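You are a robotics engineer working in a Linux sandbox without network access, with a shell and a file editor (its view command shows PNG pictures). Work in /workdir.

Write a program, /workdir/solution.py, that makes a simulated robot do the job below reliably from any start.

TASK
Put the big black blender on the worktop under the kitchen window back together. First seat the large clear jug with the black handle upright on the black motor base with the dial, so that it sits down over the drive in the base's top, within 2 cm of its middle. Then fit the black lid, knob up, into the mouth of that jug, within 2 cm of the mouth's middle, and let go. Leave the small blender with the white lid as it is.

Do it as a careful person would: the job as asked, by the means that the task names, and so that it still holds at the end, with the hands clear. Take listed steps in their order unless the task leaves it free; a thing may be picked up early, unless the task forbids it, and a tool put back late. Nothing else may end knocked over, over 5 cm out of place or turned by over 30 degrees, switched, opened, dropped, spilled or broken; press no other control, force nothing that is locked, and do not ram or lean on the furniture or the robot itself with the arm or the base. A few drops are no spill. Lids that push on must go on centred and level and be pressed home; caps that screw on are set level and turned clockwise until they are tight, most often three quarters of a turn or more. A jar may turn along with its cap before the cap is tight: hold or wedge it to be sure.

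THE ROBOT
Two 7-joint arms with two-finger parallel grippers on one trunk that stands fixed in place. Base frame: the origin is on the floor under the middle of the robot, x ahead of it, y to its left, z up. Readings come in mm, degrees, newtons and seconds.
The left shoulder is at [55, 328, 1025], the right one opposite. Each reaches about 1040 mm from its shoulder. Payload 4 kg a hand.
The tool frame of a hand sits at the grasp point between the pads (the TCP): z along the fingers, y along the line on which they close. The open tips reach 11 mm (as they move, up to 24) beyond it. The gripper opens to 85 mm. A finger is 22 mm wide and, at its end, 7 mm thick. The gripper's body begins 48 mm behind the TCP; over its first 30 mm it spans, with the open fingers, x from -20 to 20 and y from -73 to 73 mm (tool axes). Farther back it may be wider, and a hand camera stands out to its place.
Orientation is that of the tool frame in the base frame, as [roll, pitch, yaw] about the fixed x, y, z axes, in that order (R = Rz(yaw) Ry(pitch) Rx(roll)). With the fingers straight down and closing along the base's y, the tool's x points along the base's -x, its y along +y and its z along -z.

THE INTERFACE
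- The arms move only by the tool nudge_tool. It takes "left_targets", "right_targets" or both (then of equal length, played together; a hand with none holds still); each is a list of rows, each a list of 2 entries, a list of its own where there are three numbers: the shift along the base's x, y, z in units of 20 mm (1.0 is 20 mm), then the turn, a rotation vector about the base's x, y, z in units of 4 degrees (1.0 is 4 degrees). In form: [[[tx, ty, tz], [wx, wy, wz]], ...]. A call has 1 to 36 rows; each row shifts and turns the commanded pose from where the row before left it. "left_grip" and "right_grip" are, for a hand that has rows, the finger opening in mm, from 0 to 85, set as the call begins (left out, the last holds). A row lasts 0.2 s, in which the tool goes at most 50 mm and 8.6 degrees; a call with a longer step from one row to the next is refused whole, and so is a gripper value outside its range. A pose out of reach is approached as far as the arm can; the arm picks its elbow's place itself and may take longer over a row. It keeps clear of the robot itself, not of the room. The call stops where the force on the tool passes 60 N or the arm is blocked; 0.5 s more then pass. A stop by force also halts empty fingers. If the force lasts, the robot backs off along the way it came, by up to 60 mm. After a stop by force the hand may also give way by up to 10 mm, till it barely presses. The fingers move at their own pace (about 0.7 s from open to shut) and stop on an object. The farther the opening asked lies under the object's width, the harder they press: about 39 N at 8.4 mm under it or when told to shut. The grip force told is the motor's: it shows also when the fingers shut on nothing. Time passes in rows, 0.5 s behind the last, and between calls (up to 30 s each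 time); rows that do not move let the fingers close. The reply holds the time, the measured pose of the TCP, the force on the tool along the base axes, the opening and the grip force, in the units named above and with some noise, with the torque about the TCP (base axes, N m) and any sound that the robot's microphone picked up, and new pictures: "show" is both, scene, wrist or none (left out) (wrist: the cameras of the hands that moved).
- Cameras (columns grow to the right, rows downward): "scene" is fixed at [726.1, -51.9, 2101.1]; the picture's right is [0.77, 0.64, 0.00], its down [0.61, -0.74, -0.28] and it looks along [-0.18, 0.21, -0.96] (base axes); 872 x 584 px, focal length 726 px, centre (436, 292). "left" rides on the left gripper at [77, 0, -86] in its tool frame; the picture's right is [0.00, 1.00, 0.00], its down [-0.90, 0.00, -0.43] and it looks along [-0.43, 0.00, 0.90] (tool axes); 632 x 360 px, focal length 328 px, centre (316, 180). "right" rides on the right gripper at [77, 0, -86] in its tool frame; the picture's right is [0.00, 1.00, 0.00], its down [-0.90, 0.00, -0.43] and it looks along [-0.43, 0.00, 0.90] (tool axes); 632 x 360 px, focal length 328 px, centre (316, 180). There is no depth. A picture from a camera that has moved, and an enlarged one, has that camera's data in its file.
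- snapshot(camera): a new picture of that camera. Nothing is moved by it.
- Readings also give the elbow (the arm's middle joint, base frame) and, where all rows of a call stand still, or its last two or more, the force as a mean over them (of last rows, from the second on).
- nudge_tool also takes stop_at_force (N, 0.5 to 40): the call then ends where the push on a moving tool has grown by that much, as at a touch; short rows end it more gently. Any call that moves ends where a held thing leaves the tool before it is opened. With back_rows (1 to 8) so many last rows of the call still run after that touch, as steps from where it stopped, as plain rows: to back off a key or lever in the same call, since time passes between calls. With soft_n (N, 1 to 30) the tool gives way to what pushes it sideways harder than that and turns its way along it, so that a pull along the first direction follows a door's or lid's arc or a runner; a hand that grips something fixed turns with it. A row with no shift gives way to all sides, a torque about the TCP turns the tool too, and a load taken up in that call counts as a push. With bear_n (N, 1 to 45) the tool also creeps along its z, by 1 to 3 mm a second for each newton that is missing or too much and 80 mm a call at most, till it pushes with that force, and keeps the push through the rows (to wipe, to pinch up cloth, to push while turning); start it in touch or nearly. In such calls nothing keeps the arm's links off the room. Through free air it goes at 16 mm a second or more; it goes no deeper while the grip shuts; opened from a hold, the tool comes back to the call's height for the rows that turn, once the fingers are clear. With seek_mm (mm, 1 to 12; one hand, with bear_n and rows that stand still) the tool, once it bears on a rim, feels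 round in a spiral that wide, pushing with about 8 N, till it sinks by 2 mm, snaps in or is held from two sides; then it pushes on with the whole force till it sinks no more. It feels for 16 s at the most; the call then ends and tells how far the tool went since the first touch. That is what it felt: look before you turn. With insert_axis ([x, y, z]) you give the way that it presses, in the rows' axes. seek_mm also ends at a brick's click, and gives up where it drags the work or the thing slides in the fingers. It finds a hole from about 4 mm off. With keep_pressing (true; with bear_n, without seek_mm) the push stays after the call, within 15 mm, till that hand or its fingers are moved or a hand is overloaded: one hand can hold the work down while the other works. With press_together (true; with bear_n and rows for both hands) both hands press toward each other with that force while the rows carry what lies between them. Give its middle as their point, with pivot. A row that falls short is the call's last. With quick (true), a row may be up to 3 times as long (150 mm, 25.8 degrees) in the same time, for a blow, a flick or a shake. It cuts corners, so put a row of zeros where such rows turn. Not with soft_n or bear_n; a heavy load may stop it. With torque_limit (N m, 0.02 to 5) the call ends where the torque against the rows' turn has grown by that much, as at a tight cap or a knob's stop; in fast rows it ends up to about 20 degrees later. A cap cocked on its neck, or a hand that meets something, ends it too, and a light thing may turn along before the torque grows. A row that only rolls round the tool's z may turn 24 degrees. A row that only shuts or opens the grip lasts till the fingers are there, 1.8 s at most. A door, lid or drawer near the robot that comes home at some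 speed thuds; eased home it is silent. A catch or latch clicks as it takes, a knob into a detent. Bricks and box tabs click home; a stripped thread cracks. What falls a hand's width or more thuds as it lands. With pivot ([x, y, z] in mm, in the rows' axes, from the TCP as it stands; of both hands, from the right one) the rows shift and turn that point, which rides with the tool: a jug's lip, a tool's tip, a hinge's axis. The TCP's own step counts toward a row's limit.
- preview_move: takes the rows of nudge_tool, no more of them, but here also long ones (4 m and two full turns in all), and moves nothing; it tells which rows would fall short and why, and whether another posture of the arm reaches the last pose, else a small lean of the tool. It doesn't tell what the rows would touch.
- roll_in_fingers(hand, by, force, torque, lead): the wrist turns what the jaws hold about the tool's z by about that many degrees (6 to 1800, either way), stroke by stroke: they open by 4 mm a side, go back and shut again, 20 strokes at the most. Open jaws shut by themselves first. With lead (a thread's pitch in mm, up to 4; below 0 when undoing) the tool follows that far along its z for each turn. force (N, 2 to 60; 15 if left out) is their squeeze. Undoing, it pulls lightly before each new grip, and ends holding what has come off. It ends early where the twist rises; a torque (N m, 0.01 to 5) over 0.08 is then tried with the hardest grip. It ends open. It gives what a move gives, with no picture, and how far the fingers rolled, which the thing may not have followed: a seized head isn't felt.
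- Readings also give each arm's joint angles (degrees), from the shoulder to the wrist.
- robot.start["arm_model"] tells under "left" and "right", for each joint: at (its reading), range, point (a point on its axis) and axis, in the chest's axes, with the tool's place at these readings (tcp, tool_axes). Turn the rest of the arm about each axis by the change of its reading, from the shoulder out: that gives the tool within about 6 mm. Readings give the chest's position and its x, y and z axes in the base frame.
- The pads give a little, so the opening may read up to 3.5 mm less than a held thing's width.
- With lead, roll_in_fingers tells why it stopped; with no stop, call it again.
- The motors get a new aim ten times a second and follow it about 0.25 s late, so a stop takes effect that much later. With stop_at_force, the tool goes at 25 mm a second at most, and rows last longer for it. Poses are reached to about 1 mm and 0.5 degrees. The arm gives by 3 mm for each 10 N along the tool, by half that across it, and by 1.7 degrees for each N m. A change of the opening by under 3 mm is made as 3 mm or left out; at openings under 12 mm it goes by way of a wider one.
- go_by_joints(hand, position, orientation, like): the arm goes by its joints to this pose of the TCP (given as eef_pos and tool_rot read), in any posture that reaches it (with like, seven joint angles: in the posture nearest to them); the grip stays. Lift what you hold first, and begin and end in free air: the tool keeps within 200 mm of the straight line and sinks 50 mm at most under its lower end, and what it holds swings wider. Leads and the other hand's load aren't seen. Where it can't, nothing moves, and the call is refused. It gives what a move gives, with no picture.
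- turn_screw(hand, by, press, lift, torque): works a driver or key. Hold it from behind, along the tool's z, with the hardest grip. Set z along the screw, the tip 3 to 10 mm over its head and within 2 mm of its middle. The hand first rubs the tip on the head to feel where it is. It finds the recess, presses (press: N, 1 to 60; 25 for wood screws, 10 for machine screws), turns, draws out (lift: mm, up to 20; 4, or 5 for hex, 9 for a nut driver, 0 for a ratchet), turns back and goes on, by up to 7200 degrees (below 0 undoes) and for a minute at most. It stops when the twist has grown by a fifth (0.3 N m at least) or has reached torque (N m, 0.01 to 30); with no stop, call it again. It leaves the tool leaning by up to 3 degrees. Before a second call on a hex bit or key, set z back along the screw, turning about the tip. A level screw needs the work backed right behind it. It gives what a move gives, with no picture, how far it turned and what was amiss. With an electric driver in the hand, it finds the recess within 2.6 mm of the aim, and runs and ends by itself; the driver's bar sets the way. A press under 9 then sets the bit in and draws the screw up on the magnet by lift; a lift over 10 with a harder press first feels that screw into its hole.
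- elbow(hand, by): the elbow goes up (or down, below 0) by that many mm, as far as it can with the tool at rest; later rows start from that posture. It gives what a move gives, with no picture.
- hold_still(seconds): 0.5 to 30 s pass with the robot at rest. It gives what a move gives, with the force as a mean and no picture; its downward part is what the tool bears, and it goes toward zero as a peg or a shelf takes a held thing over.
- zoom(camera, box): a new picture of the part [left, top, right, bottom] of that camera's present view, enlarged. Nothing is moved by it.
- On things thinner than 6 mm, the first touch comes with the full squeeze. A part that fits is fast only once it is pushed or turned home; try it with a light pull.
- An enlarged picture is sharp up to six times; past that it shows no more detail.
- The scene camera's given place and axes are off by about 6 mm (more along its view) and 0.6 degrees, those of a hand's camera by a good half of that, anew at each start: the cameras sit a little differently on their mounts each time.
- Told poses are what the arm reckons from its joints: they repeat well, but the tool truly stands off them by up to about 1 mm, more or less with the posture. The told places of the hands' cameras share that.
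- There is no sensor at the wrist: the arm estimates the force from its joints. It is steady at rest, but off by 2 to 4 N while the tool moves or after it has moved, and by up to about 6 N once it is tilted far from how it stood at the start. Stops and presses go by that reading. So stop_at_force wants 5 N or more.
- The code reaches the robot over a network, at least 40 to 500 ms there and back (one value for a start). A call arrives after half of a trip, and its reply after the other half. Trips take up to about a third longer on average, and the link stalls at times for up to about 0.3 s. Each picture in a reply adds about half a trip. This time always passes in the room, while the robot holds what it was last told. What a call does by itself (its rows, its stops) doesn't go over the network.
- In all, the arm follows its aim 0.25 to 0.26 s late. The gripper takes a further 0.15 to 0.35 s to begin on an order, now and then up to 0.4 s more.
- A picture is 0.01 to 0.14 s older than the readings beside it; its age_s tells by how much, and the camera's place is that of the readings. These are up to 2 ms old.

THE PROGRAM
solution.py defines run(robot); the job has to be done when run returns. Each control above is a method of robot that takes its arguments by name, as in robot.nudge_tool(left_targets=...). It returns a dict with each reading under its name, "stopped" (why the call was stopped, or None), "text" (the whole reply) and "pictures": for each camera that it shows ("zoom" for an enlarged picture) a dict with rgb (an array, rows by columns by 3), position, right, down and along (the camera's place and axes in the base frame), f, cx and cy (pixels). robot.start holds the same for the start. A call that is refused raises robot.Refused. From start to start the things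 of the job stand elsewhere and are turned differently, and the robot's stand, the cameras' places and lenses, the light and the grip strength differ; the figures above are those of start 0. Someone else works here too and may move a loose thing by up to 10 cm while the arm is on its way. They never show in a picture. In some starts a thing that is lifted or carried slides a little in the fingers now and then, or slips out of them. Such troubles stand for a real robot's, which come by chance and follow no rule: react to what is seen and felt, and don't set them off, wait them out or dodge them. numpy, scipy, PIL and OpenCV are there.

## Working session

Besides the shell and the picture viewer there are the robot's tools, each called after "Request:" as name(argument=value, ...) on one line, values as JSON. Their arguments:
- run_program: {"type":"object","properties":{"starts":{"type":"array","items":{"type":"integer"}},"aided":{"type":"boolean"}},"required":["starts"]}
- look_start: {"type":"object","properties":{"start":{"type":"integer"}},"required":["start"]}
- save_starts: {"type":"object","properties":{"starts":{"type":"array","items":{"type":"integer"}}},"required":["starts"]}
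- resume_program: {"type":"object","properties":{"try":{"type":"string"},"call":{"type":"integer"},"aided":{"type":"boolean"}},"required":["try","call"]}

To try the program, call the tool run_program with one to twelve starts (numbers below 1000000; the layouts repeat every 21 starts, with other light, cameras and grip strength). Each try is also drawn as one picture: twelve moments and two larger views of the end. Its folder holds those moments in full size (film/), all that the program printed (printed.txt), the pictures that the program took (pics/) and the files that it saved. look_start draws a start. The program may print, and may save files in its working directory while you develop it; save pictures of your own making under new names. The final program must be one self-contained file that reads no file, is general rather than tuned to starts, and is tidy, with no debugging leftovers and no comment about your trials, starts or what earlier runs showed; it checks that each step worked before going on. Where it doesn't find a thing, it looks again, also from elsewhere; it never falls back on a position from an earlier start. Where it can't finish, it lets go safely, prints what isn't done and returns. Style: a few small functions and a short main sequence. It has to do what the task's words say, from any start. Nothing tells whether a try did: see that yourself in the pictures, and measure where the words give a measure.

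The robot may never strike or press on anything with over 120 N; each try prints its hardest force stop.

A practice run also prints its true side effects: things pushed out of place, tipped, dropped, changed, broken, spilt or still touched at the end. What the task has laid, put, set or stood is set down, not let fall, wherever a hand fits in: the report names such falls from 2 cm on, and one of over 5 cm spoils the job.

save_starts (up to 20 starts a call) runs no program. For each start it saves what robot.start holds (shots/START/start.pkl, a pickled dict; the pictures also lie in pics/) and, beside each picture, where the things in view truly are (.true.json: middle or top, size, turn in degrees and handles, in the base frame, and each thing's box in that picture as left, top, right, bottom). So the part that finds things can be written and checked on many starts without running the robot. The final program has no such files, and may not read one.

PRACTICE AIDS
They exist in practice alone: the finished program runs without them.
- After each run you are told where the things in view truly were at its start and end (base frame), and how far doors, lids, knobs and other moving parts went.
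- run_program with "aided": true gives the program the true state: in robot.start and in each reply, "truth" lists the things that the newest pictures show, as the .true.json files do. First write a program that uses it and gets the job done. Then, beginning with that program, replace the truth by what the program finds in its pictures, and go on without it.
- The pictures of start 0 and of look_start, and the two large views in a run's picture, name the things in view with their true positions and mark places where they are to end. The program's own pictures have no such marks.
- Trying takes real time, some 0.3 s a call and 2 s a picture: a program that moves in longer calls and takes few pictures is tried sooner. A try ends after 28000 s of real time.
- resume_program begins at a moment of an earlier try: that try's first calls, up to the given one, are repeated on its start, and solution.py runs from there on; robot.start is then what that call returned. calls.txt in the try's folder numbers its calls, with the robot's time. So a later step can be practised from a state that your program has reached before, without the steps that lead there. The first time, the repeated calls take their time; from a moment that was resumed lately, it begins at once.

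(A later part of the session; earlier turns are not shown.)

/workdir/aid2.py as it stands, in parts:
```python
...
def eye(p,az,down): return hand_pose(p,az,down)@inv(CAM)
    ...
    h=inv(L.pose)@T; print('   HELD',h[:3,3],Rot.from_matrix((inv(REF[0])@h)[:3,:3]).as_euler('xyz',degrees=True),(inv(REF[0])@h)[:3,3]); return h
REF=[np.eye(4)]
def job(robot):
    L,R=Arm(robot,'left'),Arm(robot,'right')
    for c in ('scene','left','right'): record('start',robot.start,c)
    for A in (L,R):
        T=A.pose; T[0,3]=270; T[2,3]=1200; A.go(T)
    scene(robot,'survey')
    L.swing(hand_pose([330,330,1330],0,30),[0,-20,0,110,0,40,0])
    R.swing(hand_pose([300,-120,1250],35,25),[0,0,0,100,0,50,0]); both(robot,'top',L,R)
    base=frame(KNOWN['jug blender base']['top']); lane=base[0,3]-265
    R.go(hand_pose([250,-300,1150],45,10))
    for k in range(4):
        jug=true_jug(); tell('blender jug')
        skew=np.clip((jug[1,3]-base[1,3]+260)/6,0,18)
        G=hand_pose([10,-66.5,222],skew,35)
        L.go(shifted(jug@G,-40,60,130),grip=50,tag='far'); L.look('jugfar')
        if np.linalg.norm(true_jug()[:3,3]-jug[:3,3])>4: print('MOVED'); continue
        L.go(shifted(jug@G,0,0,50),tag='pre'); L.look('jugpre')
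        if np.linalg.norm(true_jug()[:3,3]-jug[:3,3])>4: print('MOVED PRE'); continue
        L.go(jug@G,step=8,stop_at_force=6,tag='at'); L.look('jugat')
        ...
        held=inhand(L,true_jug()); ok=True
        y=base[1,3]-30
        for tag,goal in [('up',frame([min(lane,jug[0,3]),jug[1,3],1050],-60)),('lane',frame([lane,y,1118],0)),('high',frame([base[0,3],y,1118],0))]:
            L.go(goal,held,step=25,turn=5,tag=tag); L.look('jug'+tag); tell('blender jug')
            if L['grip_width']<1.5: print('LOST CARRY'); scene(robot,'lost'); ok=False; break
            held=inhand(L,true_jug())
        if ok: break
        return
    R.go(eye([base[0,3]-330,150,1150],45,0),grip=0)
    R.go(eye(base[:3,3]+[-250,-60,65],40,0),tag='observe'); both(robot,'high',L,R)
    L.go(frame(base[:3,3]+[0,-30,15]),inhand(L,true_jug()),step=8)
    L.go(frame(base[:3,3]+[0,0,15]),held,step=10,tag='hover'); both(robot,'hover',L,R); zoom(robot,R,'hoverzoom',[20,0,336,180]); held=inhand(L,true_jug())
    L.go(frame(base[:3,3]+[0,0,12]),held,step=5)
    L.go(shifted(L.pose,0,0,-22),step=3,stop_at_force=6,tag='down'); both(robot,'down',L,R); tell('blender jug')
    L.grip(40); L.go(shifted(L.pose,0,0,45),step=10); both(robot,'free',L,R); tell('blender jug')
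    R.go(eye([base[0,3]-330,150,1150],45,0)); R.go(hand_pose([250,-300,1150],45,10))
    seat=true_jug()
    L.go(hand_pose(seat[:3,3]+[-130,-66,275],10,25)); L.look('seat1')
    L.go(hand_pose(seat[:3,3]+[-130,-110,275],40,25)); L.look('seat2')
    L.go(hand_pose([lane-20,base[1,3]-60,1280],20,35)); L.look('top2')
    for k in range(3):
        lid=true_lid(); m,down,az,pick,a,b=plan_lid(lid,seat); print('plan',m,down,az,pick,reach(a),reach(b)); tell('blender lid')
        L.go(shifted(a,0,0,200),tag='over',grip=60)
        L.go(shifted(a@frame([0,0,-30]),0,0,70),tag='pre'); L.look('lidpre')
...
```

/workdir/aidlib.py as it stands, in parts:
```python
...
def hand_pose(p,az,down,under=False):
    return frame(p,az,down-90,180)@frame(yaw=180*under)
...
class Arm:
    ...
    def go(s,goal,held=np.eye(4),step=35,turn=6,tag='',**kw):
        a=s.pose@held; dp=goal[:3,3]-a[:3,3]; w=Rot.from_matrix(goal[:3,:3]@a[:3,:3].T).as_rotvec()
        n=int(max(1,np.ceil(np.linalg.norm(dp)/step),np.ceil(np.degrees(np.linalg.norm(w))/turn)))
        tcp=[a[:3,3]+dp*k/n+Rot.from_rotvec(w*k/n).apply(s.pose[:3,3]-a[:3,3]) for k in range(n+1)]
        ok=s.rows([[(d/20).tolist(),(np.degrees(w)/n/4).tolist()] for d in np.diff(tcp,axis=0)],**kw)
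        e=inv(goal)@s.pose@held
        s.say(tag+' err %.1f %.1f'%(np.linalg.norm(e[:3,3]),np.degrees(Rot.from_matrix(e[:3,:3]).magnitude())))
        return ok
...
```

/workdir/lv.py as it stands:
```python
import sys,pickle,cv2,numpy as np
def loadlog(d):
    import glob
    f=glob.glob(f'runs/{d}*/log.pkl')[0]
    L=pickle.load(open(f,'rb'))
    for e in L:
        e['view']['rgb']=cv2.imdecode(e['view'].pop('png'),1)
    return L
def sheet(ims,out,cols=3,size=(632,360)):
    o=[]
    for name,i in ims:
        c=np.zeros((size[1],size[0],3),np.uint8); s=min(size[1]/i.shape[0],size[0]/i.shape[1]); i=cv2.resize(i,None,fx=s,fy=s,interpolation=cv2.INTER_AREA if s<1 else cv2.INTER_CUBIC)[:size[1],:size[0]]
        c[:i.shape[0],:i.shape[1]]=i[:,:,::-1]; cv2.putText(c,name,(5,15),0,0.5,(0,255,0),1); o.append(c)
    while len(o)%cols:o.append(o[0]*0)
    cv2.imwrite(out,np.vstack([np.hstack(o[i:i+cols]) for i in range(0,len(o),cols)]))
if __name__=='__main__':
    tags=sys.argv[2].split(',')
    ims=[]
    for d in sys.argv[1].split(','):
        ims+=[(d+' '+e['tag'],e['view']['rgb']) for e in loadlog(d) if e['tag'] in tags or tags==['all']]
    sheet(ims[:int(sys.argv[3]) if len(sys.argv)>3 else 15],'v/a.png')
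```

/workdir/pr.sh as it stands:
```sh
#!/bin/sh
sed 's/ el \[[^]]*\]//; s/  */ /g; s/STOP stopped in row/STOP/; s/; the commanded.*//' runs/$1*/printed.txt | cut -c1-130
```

Request:
run_program(starts=[3], aided=true)

```text
start 3: the program ran to its end; ended at 119 s after 73 calls; force stops 0; side effects: none; picture: runs/013_start3/film.png
truly, at the start (base frame, mm): blender jug middle [507.0, 71.0, 1043.0], turned -90.0 degrees; jug blender base top [780.0, 425.0, 1080.0], turned -90.0 degrees; blender lid middle [506.0, 408.0, 946.0], turned -89.0 degrees; jug blender jug mouth top [507.0, 98.0, 1152.0], turned -90.0 degrees; dishwasher tablet middle [351.0, 572.0, 937.0], turned 1.0 degrees; dishwasher tablet dish middle [368.0, 586.0, 935.0], turned 0.0 degrees; jug blender paddle middle [507.0, 98.0, 943.0], turned to 0.0 degrees (shut 0.0, open 360.0); air fryer right start button middle [664.0, -170.0, 1189.0], slid to -0.0 (shut 0.0, open 2.0); blender cup middle [710.0, 250.0, 1138.0], turned -90.0 degrees; jug blender speed dial middle [678.0, 425.0, 985.0], turned to 0.0 degrees (shut 0.0, open 120.0); cup lid middle [710.0, 250.0, 1213.0], turned -90.0 degrees; personal blender middle [710.0, 250.0, 1004.0], turned -90.0 degrees; air fryer left start button middle [664.0, 80.0, 1189.0], slid to -0.0 (shut 0.0, open 2.0); air fryer heat dial middle [657.0, -45.0, 1189.0], turned to 0.0 degrees (shut 0.0, open 210.0); strawberry middle [576.0, 644.0, 944.0], turned -88.0 degrees; strawberry middle [617.0, 643.0, 944.0], turned -93.0 degrees
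truly, at the end (base frame, mm): blender jug middle [807.0, 425.0, 1198.0], turned 0.0 degrees; jug blender base top [780.0, 425.0, 1080.0], turned -90.0 degrees; blender lid middle [780.0, 425.0, 1328.0], turned -90.0 degrees; jug blender jug mouth top [780.0, 425.0, 1307.0], turned 0.0 degrees; cup lid middle [710.0, 250.0, 1213.0], turned -90.0 degrees; blender cup middle [710.0, 250.0, 1138.0], turned -90.0 degrees; personal blender paddle middle [710.0, 250.0, 1093.0], turned to 0.0 degrees (shut 0.0, open 360.0); air fryer left start button middle [664.0, 80.0, 1189.0], slid to -0.0 (shut 0.0, open 2.0); jug blender paddle middle [780.0, 425.0, 1098.0], turned to -0.9 degrees (shut 0.0, open 360.0); personal blender mix button middle [658.0, 250.0, 1000.0], slid to -0.0 (shut 0.0, open 2.0); personal blender middle [710.0, 250.0, 1004.0], turned -90.0 degrees; jug blender speed dial middle [678.0, 425.0, 985.0], turned to 0.0 degrees (shut 0.0, open 120.0); jug blender middle [780.0, 425.0, 1006.0], turned -90.0 degrees; air fryer heat dial middle [657.0, -45.0, 1189.0], turned to 0.0 degrees (shut 0.0, open 210.0); air fryer right start button middle [664.0, -170.0, 1189.0], slid to -0.0 (shut 0.0, open 2.0)
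truly, parts that move: jug blender paddle turns from 0 (shut) to 360 (open) degrees: 0 at the start, -0.9 to 0 on the way, -0.9 at the end; air fryer right start button slides from 0 (shut) to 2 (open) mm: -0 at the start, -0 to -0 on the way, -0 at the end; jug blender speed dial turns from 0 (shut) to 120 (open) degrees: 0 at the start, 0 to 0 on the way, 0 at the end; air fryer left start button slides from 0 (shut) to 2 (open) mm: -0 at the start, -0 to -0 on the way, -0 at the end; air fryer heat dial turns from 0 (shut) to 210 (open) degrees: 0 at the start, 0 to 0 on the way, 0 at the end; air fryer right basket slides from 0 (shut) to 200 (open) mm: 0 at the start, 0 to 0 on the way, 0 at the end; personal blender paddle turns from 0 (shut) to 360 (open) degrees: 0 at the start, 0 to 0 on the way, 0 at the end; personal blender mix button slides from 0 (shut) to 2 (open) mm: -0 at the start, -0 to -0 on the way, -0 at the end
 el [ 241  182 1375] F [2.0, 1.8, 4.2] w 60.0
 88.4 l grip [503. 404. 963.] q [  41   33   15  136   97   60 -169] el [ 240  182 1375] F [2.0, 1.3, 4.1] w 36.0
 89.7 l  err 0.7 0.1 [503. 405. 993.] q [  41   28   15  135   94   60 -161] el [ 212  205 1397] F [1.7, 2.0, 2.3] w 36.0
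   TRUE blender lid [506.0, 408.0, 976.0] yaw -89.0 tilt 0 [955.0, 997.0] 
 92.9 l up err 0.5 0.0 [ 504.  404. 1193.] q [  43    1   13  116   76   71 -113] el [  73  326 1445] F [1.0, 1.1, 1.7] w 36.0
 95.1 l high err 1.1 0.3 [ 528.  376. 1369.] q [ 42   1  11  83  68  82 -81] el [  70  328 1445] F [1.5, 2.8, 2.1] w 36.0
   TRUE blender lid [531.0, 380.0, 1352.0] yaw -90.0 tilt 0 [1331.0, 1374.0] 
 97.8 l  err 0.3 0.4 [ 647.  381. 1370.] q [ 37  16  21  67  60  70 -73] el [ 157  264 1429] F [1.6, 2.7, 1.6] w 36.0
100.7 l above err 0.5 0.2 [ 778.  386. 1370.] q [ 22  37  19  31  47  72 -58] el [ 300  237 1358] F [2.4, 0.7, 1.1] w 36.0
   TRUE blender lid [780.0, 389.0, 1353.0] yaw -89.0 tilt 0 [1332.0, 1374.0] 
103.2 l  err 0.6 0.4 [ 777.  390. 1356.] q [ 20  36  17  32  43  73 -58] el [ 298  247 1362] F [1.2, 2.2, 2.3] w 36.0
   TRUE blender lid [780.0, 392.0, 1339.0] yaw -90.0 tilt 5 [1312.0, 1366.0] 
106.5 l  err 0.7 0.3 [ 778.  425. 1354.] q [ 18  35  17  35  42  69 -58] el [ 294  262 1368] F [2.0, 1.5, 1.7] w 36.0
   TRUE blender lid [781.0, 427.0, 1337.0] yaw -89.0 tilt 5 [1310.0, 1364.0] 
   TRUE blender jug [807.0, 425.0, 1198.0] yaw 0.0 tilt 0 [1080.0, 1315.0] [780.0, 425.0, 1307.0]
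109.0 l  err 0.4 0.4 [ 777.  422. 1348.] q [ 21  34  20  42  48  65 -62] el [ 282  252 1374] F [0.8, 2.3, 2.6] w 36.0
STOP stopped in row 6 (left hand): the force on the tool changed by as much as was asked; the commanded pose now lies on the row's line, as far along as the tool got
110.8 l press err 9.0 0.4 [ 776.  422. 1345.] q [ 21  33  20  44  48  64 -63] el [ 279  251 1376] F [2.0, 2.1, 3.6] w 36.0
   TRUE blender lid [780.0, 425.0, 1328.0] yaw -90.0 tilt 0 [1307.0, 1349.0] 
113.7 l grip [ 777.  421. 1345.] q [ 21  34  20  43  48  64 -62] el [ 280  251 1374] F [1.7, 2.1, 3.7] w 48.0
115.3 l  err 1.0 0.0 [ 739.  380. 1365.] q [ 28  30  21  46  50  69 -64] el [ 249  237 1389] F [2.0, 2.6, 2.9] w 48.0
117.4 l  err 0.2 0.1 [ 659.  320. 1365.] q [ 42  22  22  59  58  76 -73] el [ 181  230 1415] F [1.9, 1.7, 2.4] w 48.0
   TRUE blender lid [780.0, 425.0, 1328.0] yaw -90.0 tilt 0 [1307.0, 1349.0] 
   TRUE blender jug [807.0, 425.0, 1198.0] yaw 0.0 tilt 0 [1080.0, 1315.0] [780.0, 425.0, 1307.0]
```

```bash
cd /workdir && ./pr.sh 013 | head -48; python3 lv.py 013 top,jugfar,high,hover,hoverzoom,down,free 12
```

```text
 1.5 l err 0.3 0.3 [ 270. 335. 1200.] q [ -81 32 -134 88 25 113 133] F [0.7, -0.8, 1.0] w 85.2
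 2.9 r err 1.0 0.3 [ 271. -336. 1200.] q [ -93 27 -133 88 21 110 144] F [1.1, -0.2, -0.3] w 85.2
 10.5 l swing [ 330. 330. 1330.] q [ 0 -41 0 104 0 57 0] F [0.7, -0.2, 0.7] w 85.2
 20.4 r swing [ 300. -120. 1250.] q [ 38 -40 -7 124 10 32 -16] F [3.1, 0.4, 0.1] w 85.2
 24.1 r err 0.7 0.1 [ 250. -300. 1150.] q [ 57 -90 24 142 22 44 6] F [3.3, 2.3, 0.9] w 85.2
 TRUE blender jug [507.0, 71.0, 1043.0] yaw -90.0 tilt 0 [925.0, 1160.0] [507.0, 98.0, 1152.0]
 27.9 l far err 0.6 0.4 [ 401. 148. 1277.] q [106 -33 74 85 -17 77 65] F [-2.3, -1.0, -0.4] w 50.4
 30.2 l pre err 0.6 0.4 [ 441. 88. 1196.] q [120 -35 86 93 -15 62 68] F [-2.2, -1.3, -0.4] w 50.4
 33.7 l at err 0.5 0.3 [ 441. 88. 1148.] q [121 -38 88 101 -13 54 71] F [-2.0, -1.2, -0.8] w 50.4
 36.8 l grip [ 441. 88. 1148.] q [121 -38 88 101 -13 54 71] F [0.0, -1.3, -0.5] w 5.5
 TRUE blender jug [505.0, 69.0, 1043.0] yaw -92.0 tilt 0 [925.0, 1160.0] [505.0, 96.0, 1152.0]
 38.8 l lift err 0.4 0.8 [ 441. 88. 1168.] q [121 -37 87 98 -13 57 69] F [-1.3, -0.5, -7.3] w 5.2
 TRUE blender jug [499.0, 67.0, 1059.0] yaw -92.0 tilt 3 [936.0, 1181.0] [506.0, 96.0, 1168.0]
 HELD [-188.1 -51.9 125.2] [-2.9 -0.6 0.5] [ 2.6 -10.9 -2.7]
 41.7 l up err 1.5 0.4 [ 456. 58. 1273.] q [ 81 -16 50 97 -17 45 40] F [-0.9, 0.3, -7.0] w 5.5
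 TRUE blender jug [521.0, 72.0, 1167.0] yaw -61.0 tilt 1 [1048.0, 1285.0] [507.0, 97.0, 1276.0]
 HELD [-187.6 -52.4 127.6] [-2.7 -1.2 -0.1] [ 4.9 -10.3 -3.7]
 46.1 l lane err 0.7 0.3 [ 525. 331. 1342.] q [ 31 -13 18 86 22 55 -17] F [1.0, -0.5, -4.3] w 5.5
 TRUE blender jug [542.0, 395.0, 1236.0] yaw 0.0 tilt 0 [1117.0, 1354.0] [515.0, 396.0, 1345.0]
 HELD [-187.2 -52.4 128.5] [-2.9 -1.4 -0.3] [ 5.8 -10.2 -3.8]
 49.9 l high err 0.7 0.1 [ 790. 330. 1342.] q [ 14 28 29 40 -15 61 5] F [1.2, 0.4, -3.1] w 5.5
 TRUE blender jug [808.0, 394.0, 1236.0] yaw 0.0 tilt 1 [1117.0, 1354.0] [780.0, 395.0, 1345.0]
 HELD [-186.4 -50.2 129.6] [-3.5 -1.8 0.3] [ 7.2 -12.4 -3.9]
!! right hand out of reach, approached as far as the arm can: row 1 (row 1: joint 4 at its end (1 is at the shoulder); short by 17
 52.4 r err 561.8 10.0 [ 258. -285. 1148.] q [ 59 -87 24 145 25 39 3] F [1.7, 1.0, 0.6] w 0.0
!! right hand out of reach, approached as far as the arm can: row 1 (row 1: joint 4 at its end (1 is at the shoulder); short by 33
 53.7 r observe err 785.7 11.2 [ 258. -285. 1149.] q [ 64 -89 19 145 32 42 -8] F [2.0, 1.0, 0.3] w 0.0
 HELD [-186.3 -50.2 129.7] [-3.5 -1.8 0.3] [ 7.3 -12.4 -3.9]
 56.0 l err 0.9 0.1 [ 789. 329. 1318.] q [ 16 26 28 47 -14 56 6] F [0.6, 0.3, -3.4] w 5.5
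 57.5 l hover err 0.9 0.1 [ 790. 360. 1317.] q [ 11 26 27 47 -16 56 10] F [-0.4, 0.4, -4.4] w 5.5
 HELD [-186.5 -50.4 129.4] [-3.6 -1.8 0.2] [ 7. -12.1 -3.9]
 59.5 l err 0.8 0.1 [ 790. 359. 1316.] q [ 12 26 27 47 -16 55 10] F [-0.3, 0.1, -4.1] w 5.5
STOP 8 (left hand): the force on the tool changed by as much as was asked
 61.7 l down err 9.7 0.1 [ 790. 359. 1303.] q [ 12 26 27 51 -16 53 10] F [1.3, -0.3, -1.2] w 5.5
 TRUE blender jug [808.0, 425.0, 1198.0] yaw 0.0 tilt 0 [1080.0, 1316.0] [780.0, 424.0, 1308.0]
 65.3 l grip [ 790. 359. 1303.] q [ 12 26 27 50 -16 53 10] F [0.7, 0.0, 1.4] w 40.0
 67.0 l err 0.9 0.1 [ 790. 360. 1348.] q [ 9 29 26 36 -17 64 8] F [1.2, -0.7, 1.0] w 40.0
 TRUE blender jug [807.0, 425.0, 1198.0] yaw 0.0 tilt 0 [1080.0, 1315.0] [780.0, 425.0, 1307.0]
!! right hand out of reach, approached as far as the arm can: row 1 (row 1: joint 4 at its end (1 is at the shoulder); short by 32
 69.1 r err 559.7 10.0 [ 259. -283. 1149.] q [ 71 -90 13 145 39 48 -19] F [2.0, 2.9, 0.8] w 0.0
 69.9 r err 1.1 0.2 [ 249. -300. 1149.] q [ 71 -94 11 142 36 53 -16] F [3.0, 1.6, 0.1] w 0.0
 71.6 l err 0.9 0.5 [ 651. 359. 1355.] q [ 35 -1 32 83 22 34 -23] F [1.5, 1.4, 2.2] w 40.0
 74.4 l err 0.5 0.4 [ 650. 315. 1355.] q [ 46 16 28 65 50 69 -67] F [1.3, 2.0, 4.4] w 40.0
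 77.2 l err 0.8 0.2 [ 494. 365. 1280.] q [ 53 -18 24 101 52 62 -59] F [1.5, 1.3, 0.7] w 40.0
plan 12.45700293759666 20 48 49.0 294.2140058751933 693.6406401826499
 TRUE blender lid [506.0, 408.0, 946.0] yaw -89.0 tilt 0 [925.0, 967.0] 
 79.9 l over err 0.6 0.2 [ 504. 405. 1164.] q [ 43 4 14 120 79 69 -119] F [1.6, 2.1, 4.5] w 60.0
 81.5 l pre err 0.6 0.1 [ 484. 384. 1043.] q [ 47 18 14 133 84 65 -148] F [2.5, 2.3, 3.5] w 60.0
```

View /workdir/v/a.png

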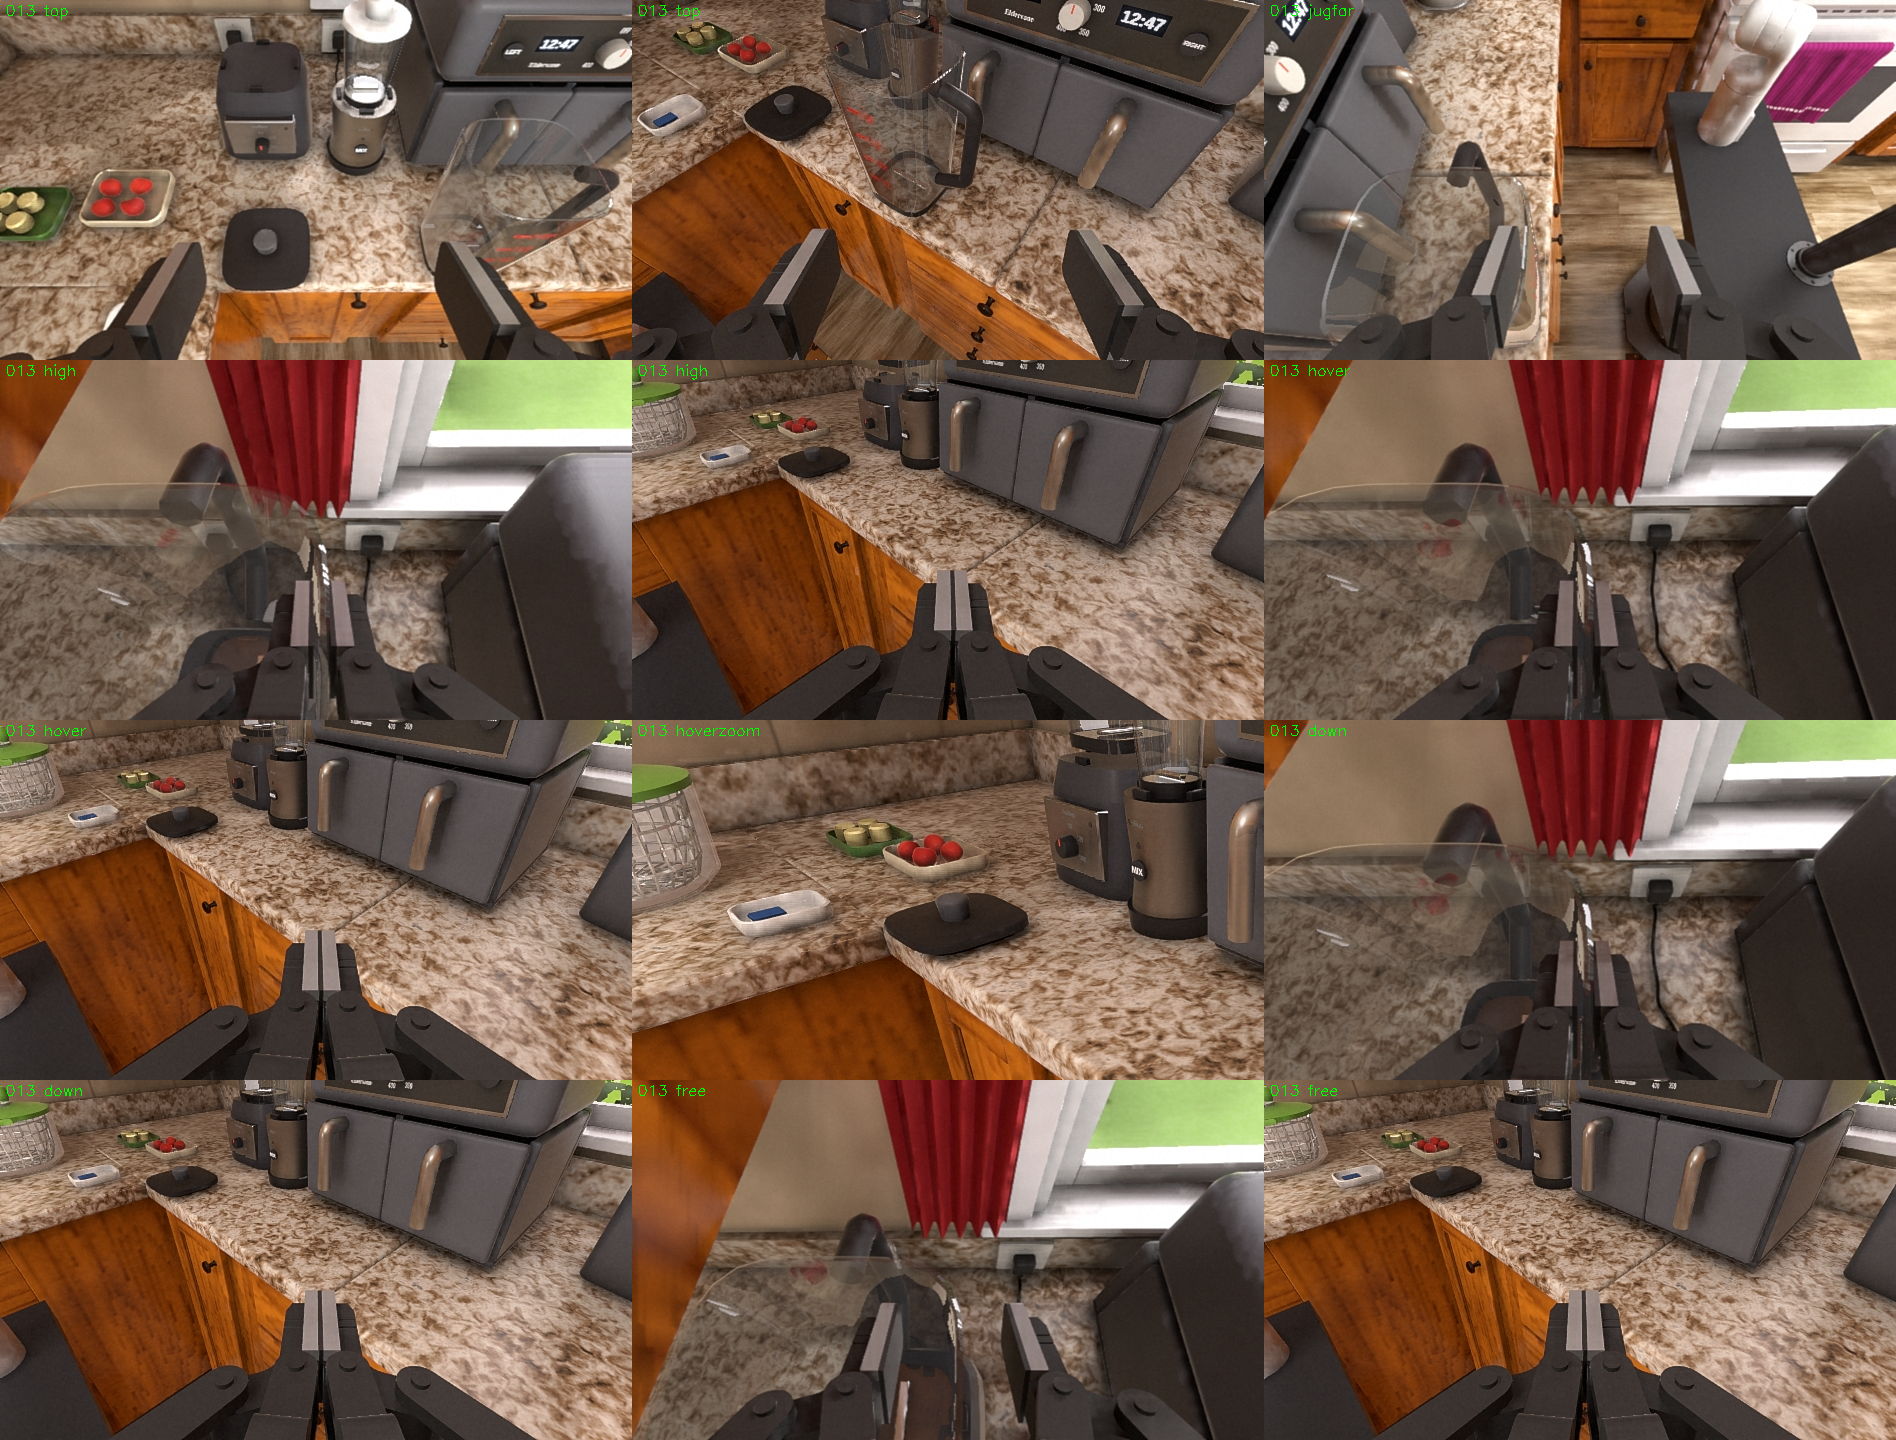

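```bash
cd /workdir && python3 - <<'E'
s=open('aid2.py').read()
s=s.replace("R.go(hand_pose([250,-300,1150],45,10))\n    for k","R.go(PARK)\n    for k")
s=s.replace("R.go(eye([base[0,3]-330,150,1150],45,0),grip=0)","R.go(hand_pose([330,50,1200],45,15),grip=0)")
s=s.replace("R.go(eye([base[0,3]-330,150,1150],45,0)); R.go(hand_pose([250,-300,1150],45,10))","R.go(hand_pose([330,50,1200],45,15)); R.go(PARK)")
s=s.replace("REF=[np.eye(4)]","REF=[np.eye(4)]\nPARK=hand_pose([280,-330,1280],20,25)")
open('aid2.py','w').write(s)
E
cat aidlib.py aid2.py > solution.py
```

```text
(no output)
```

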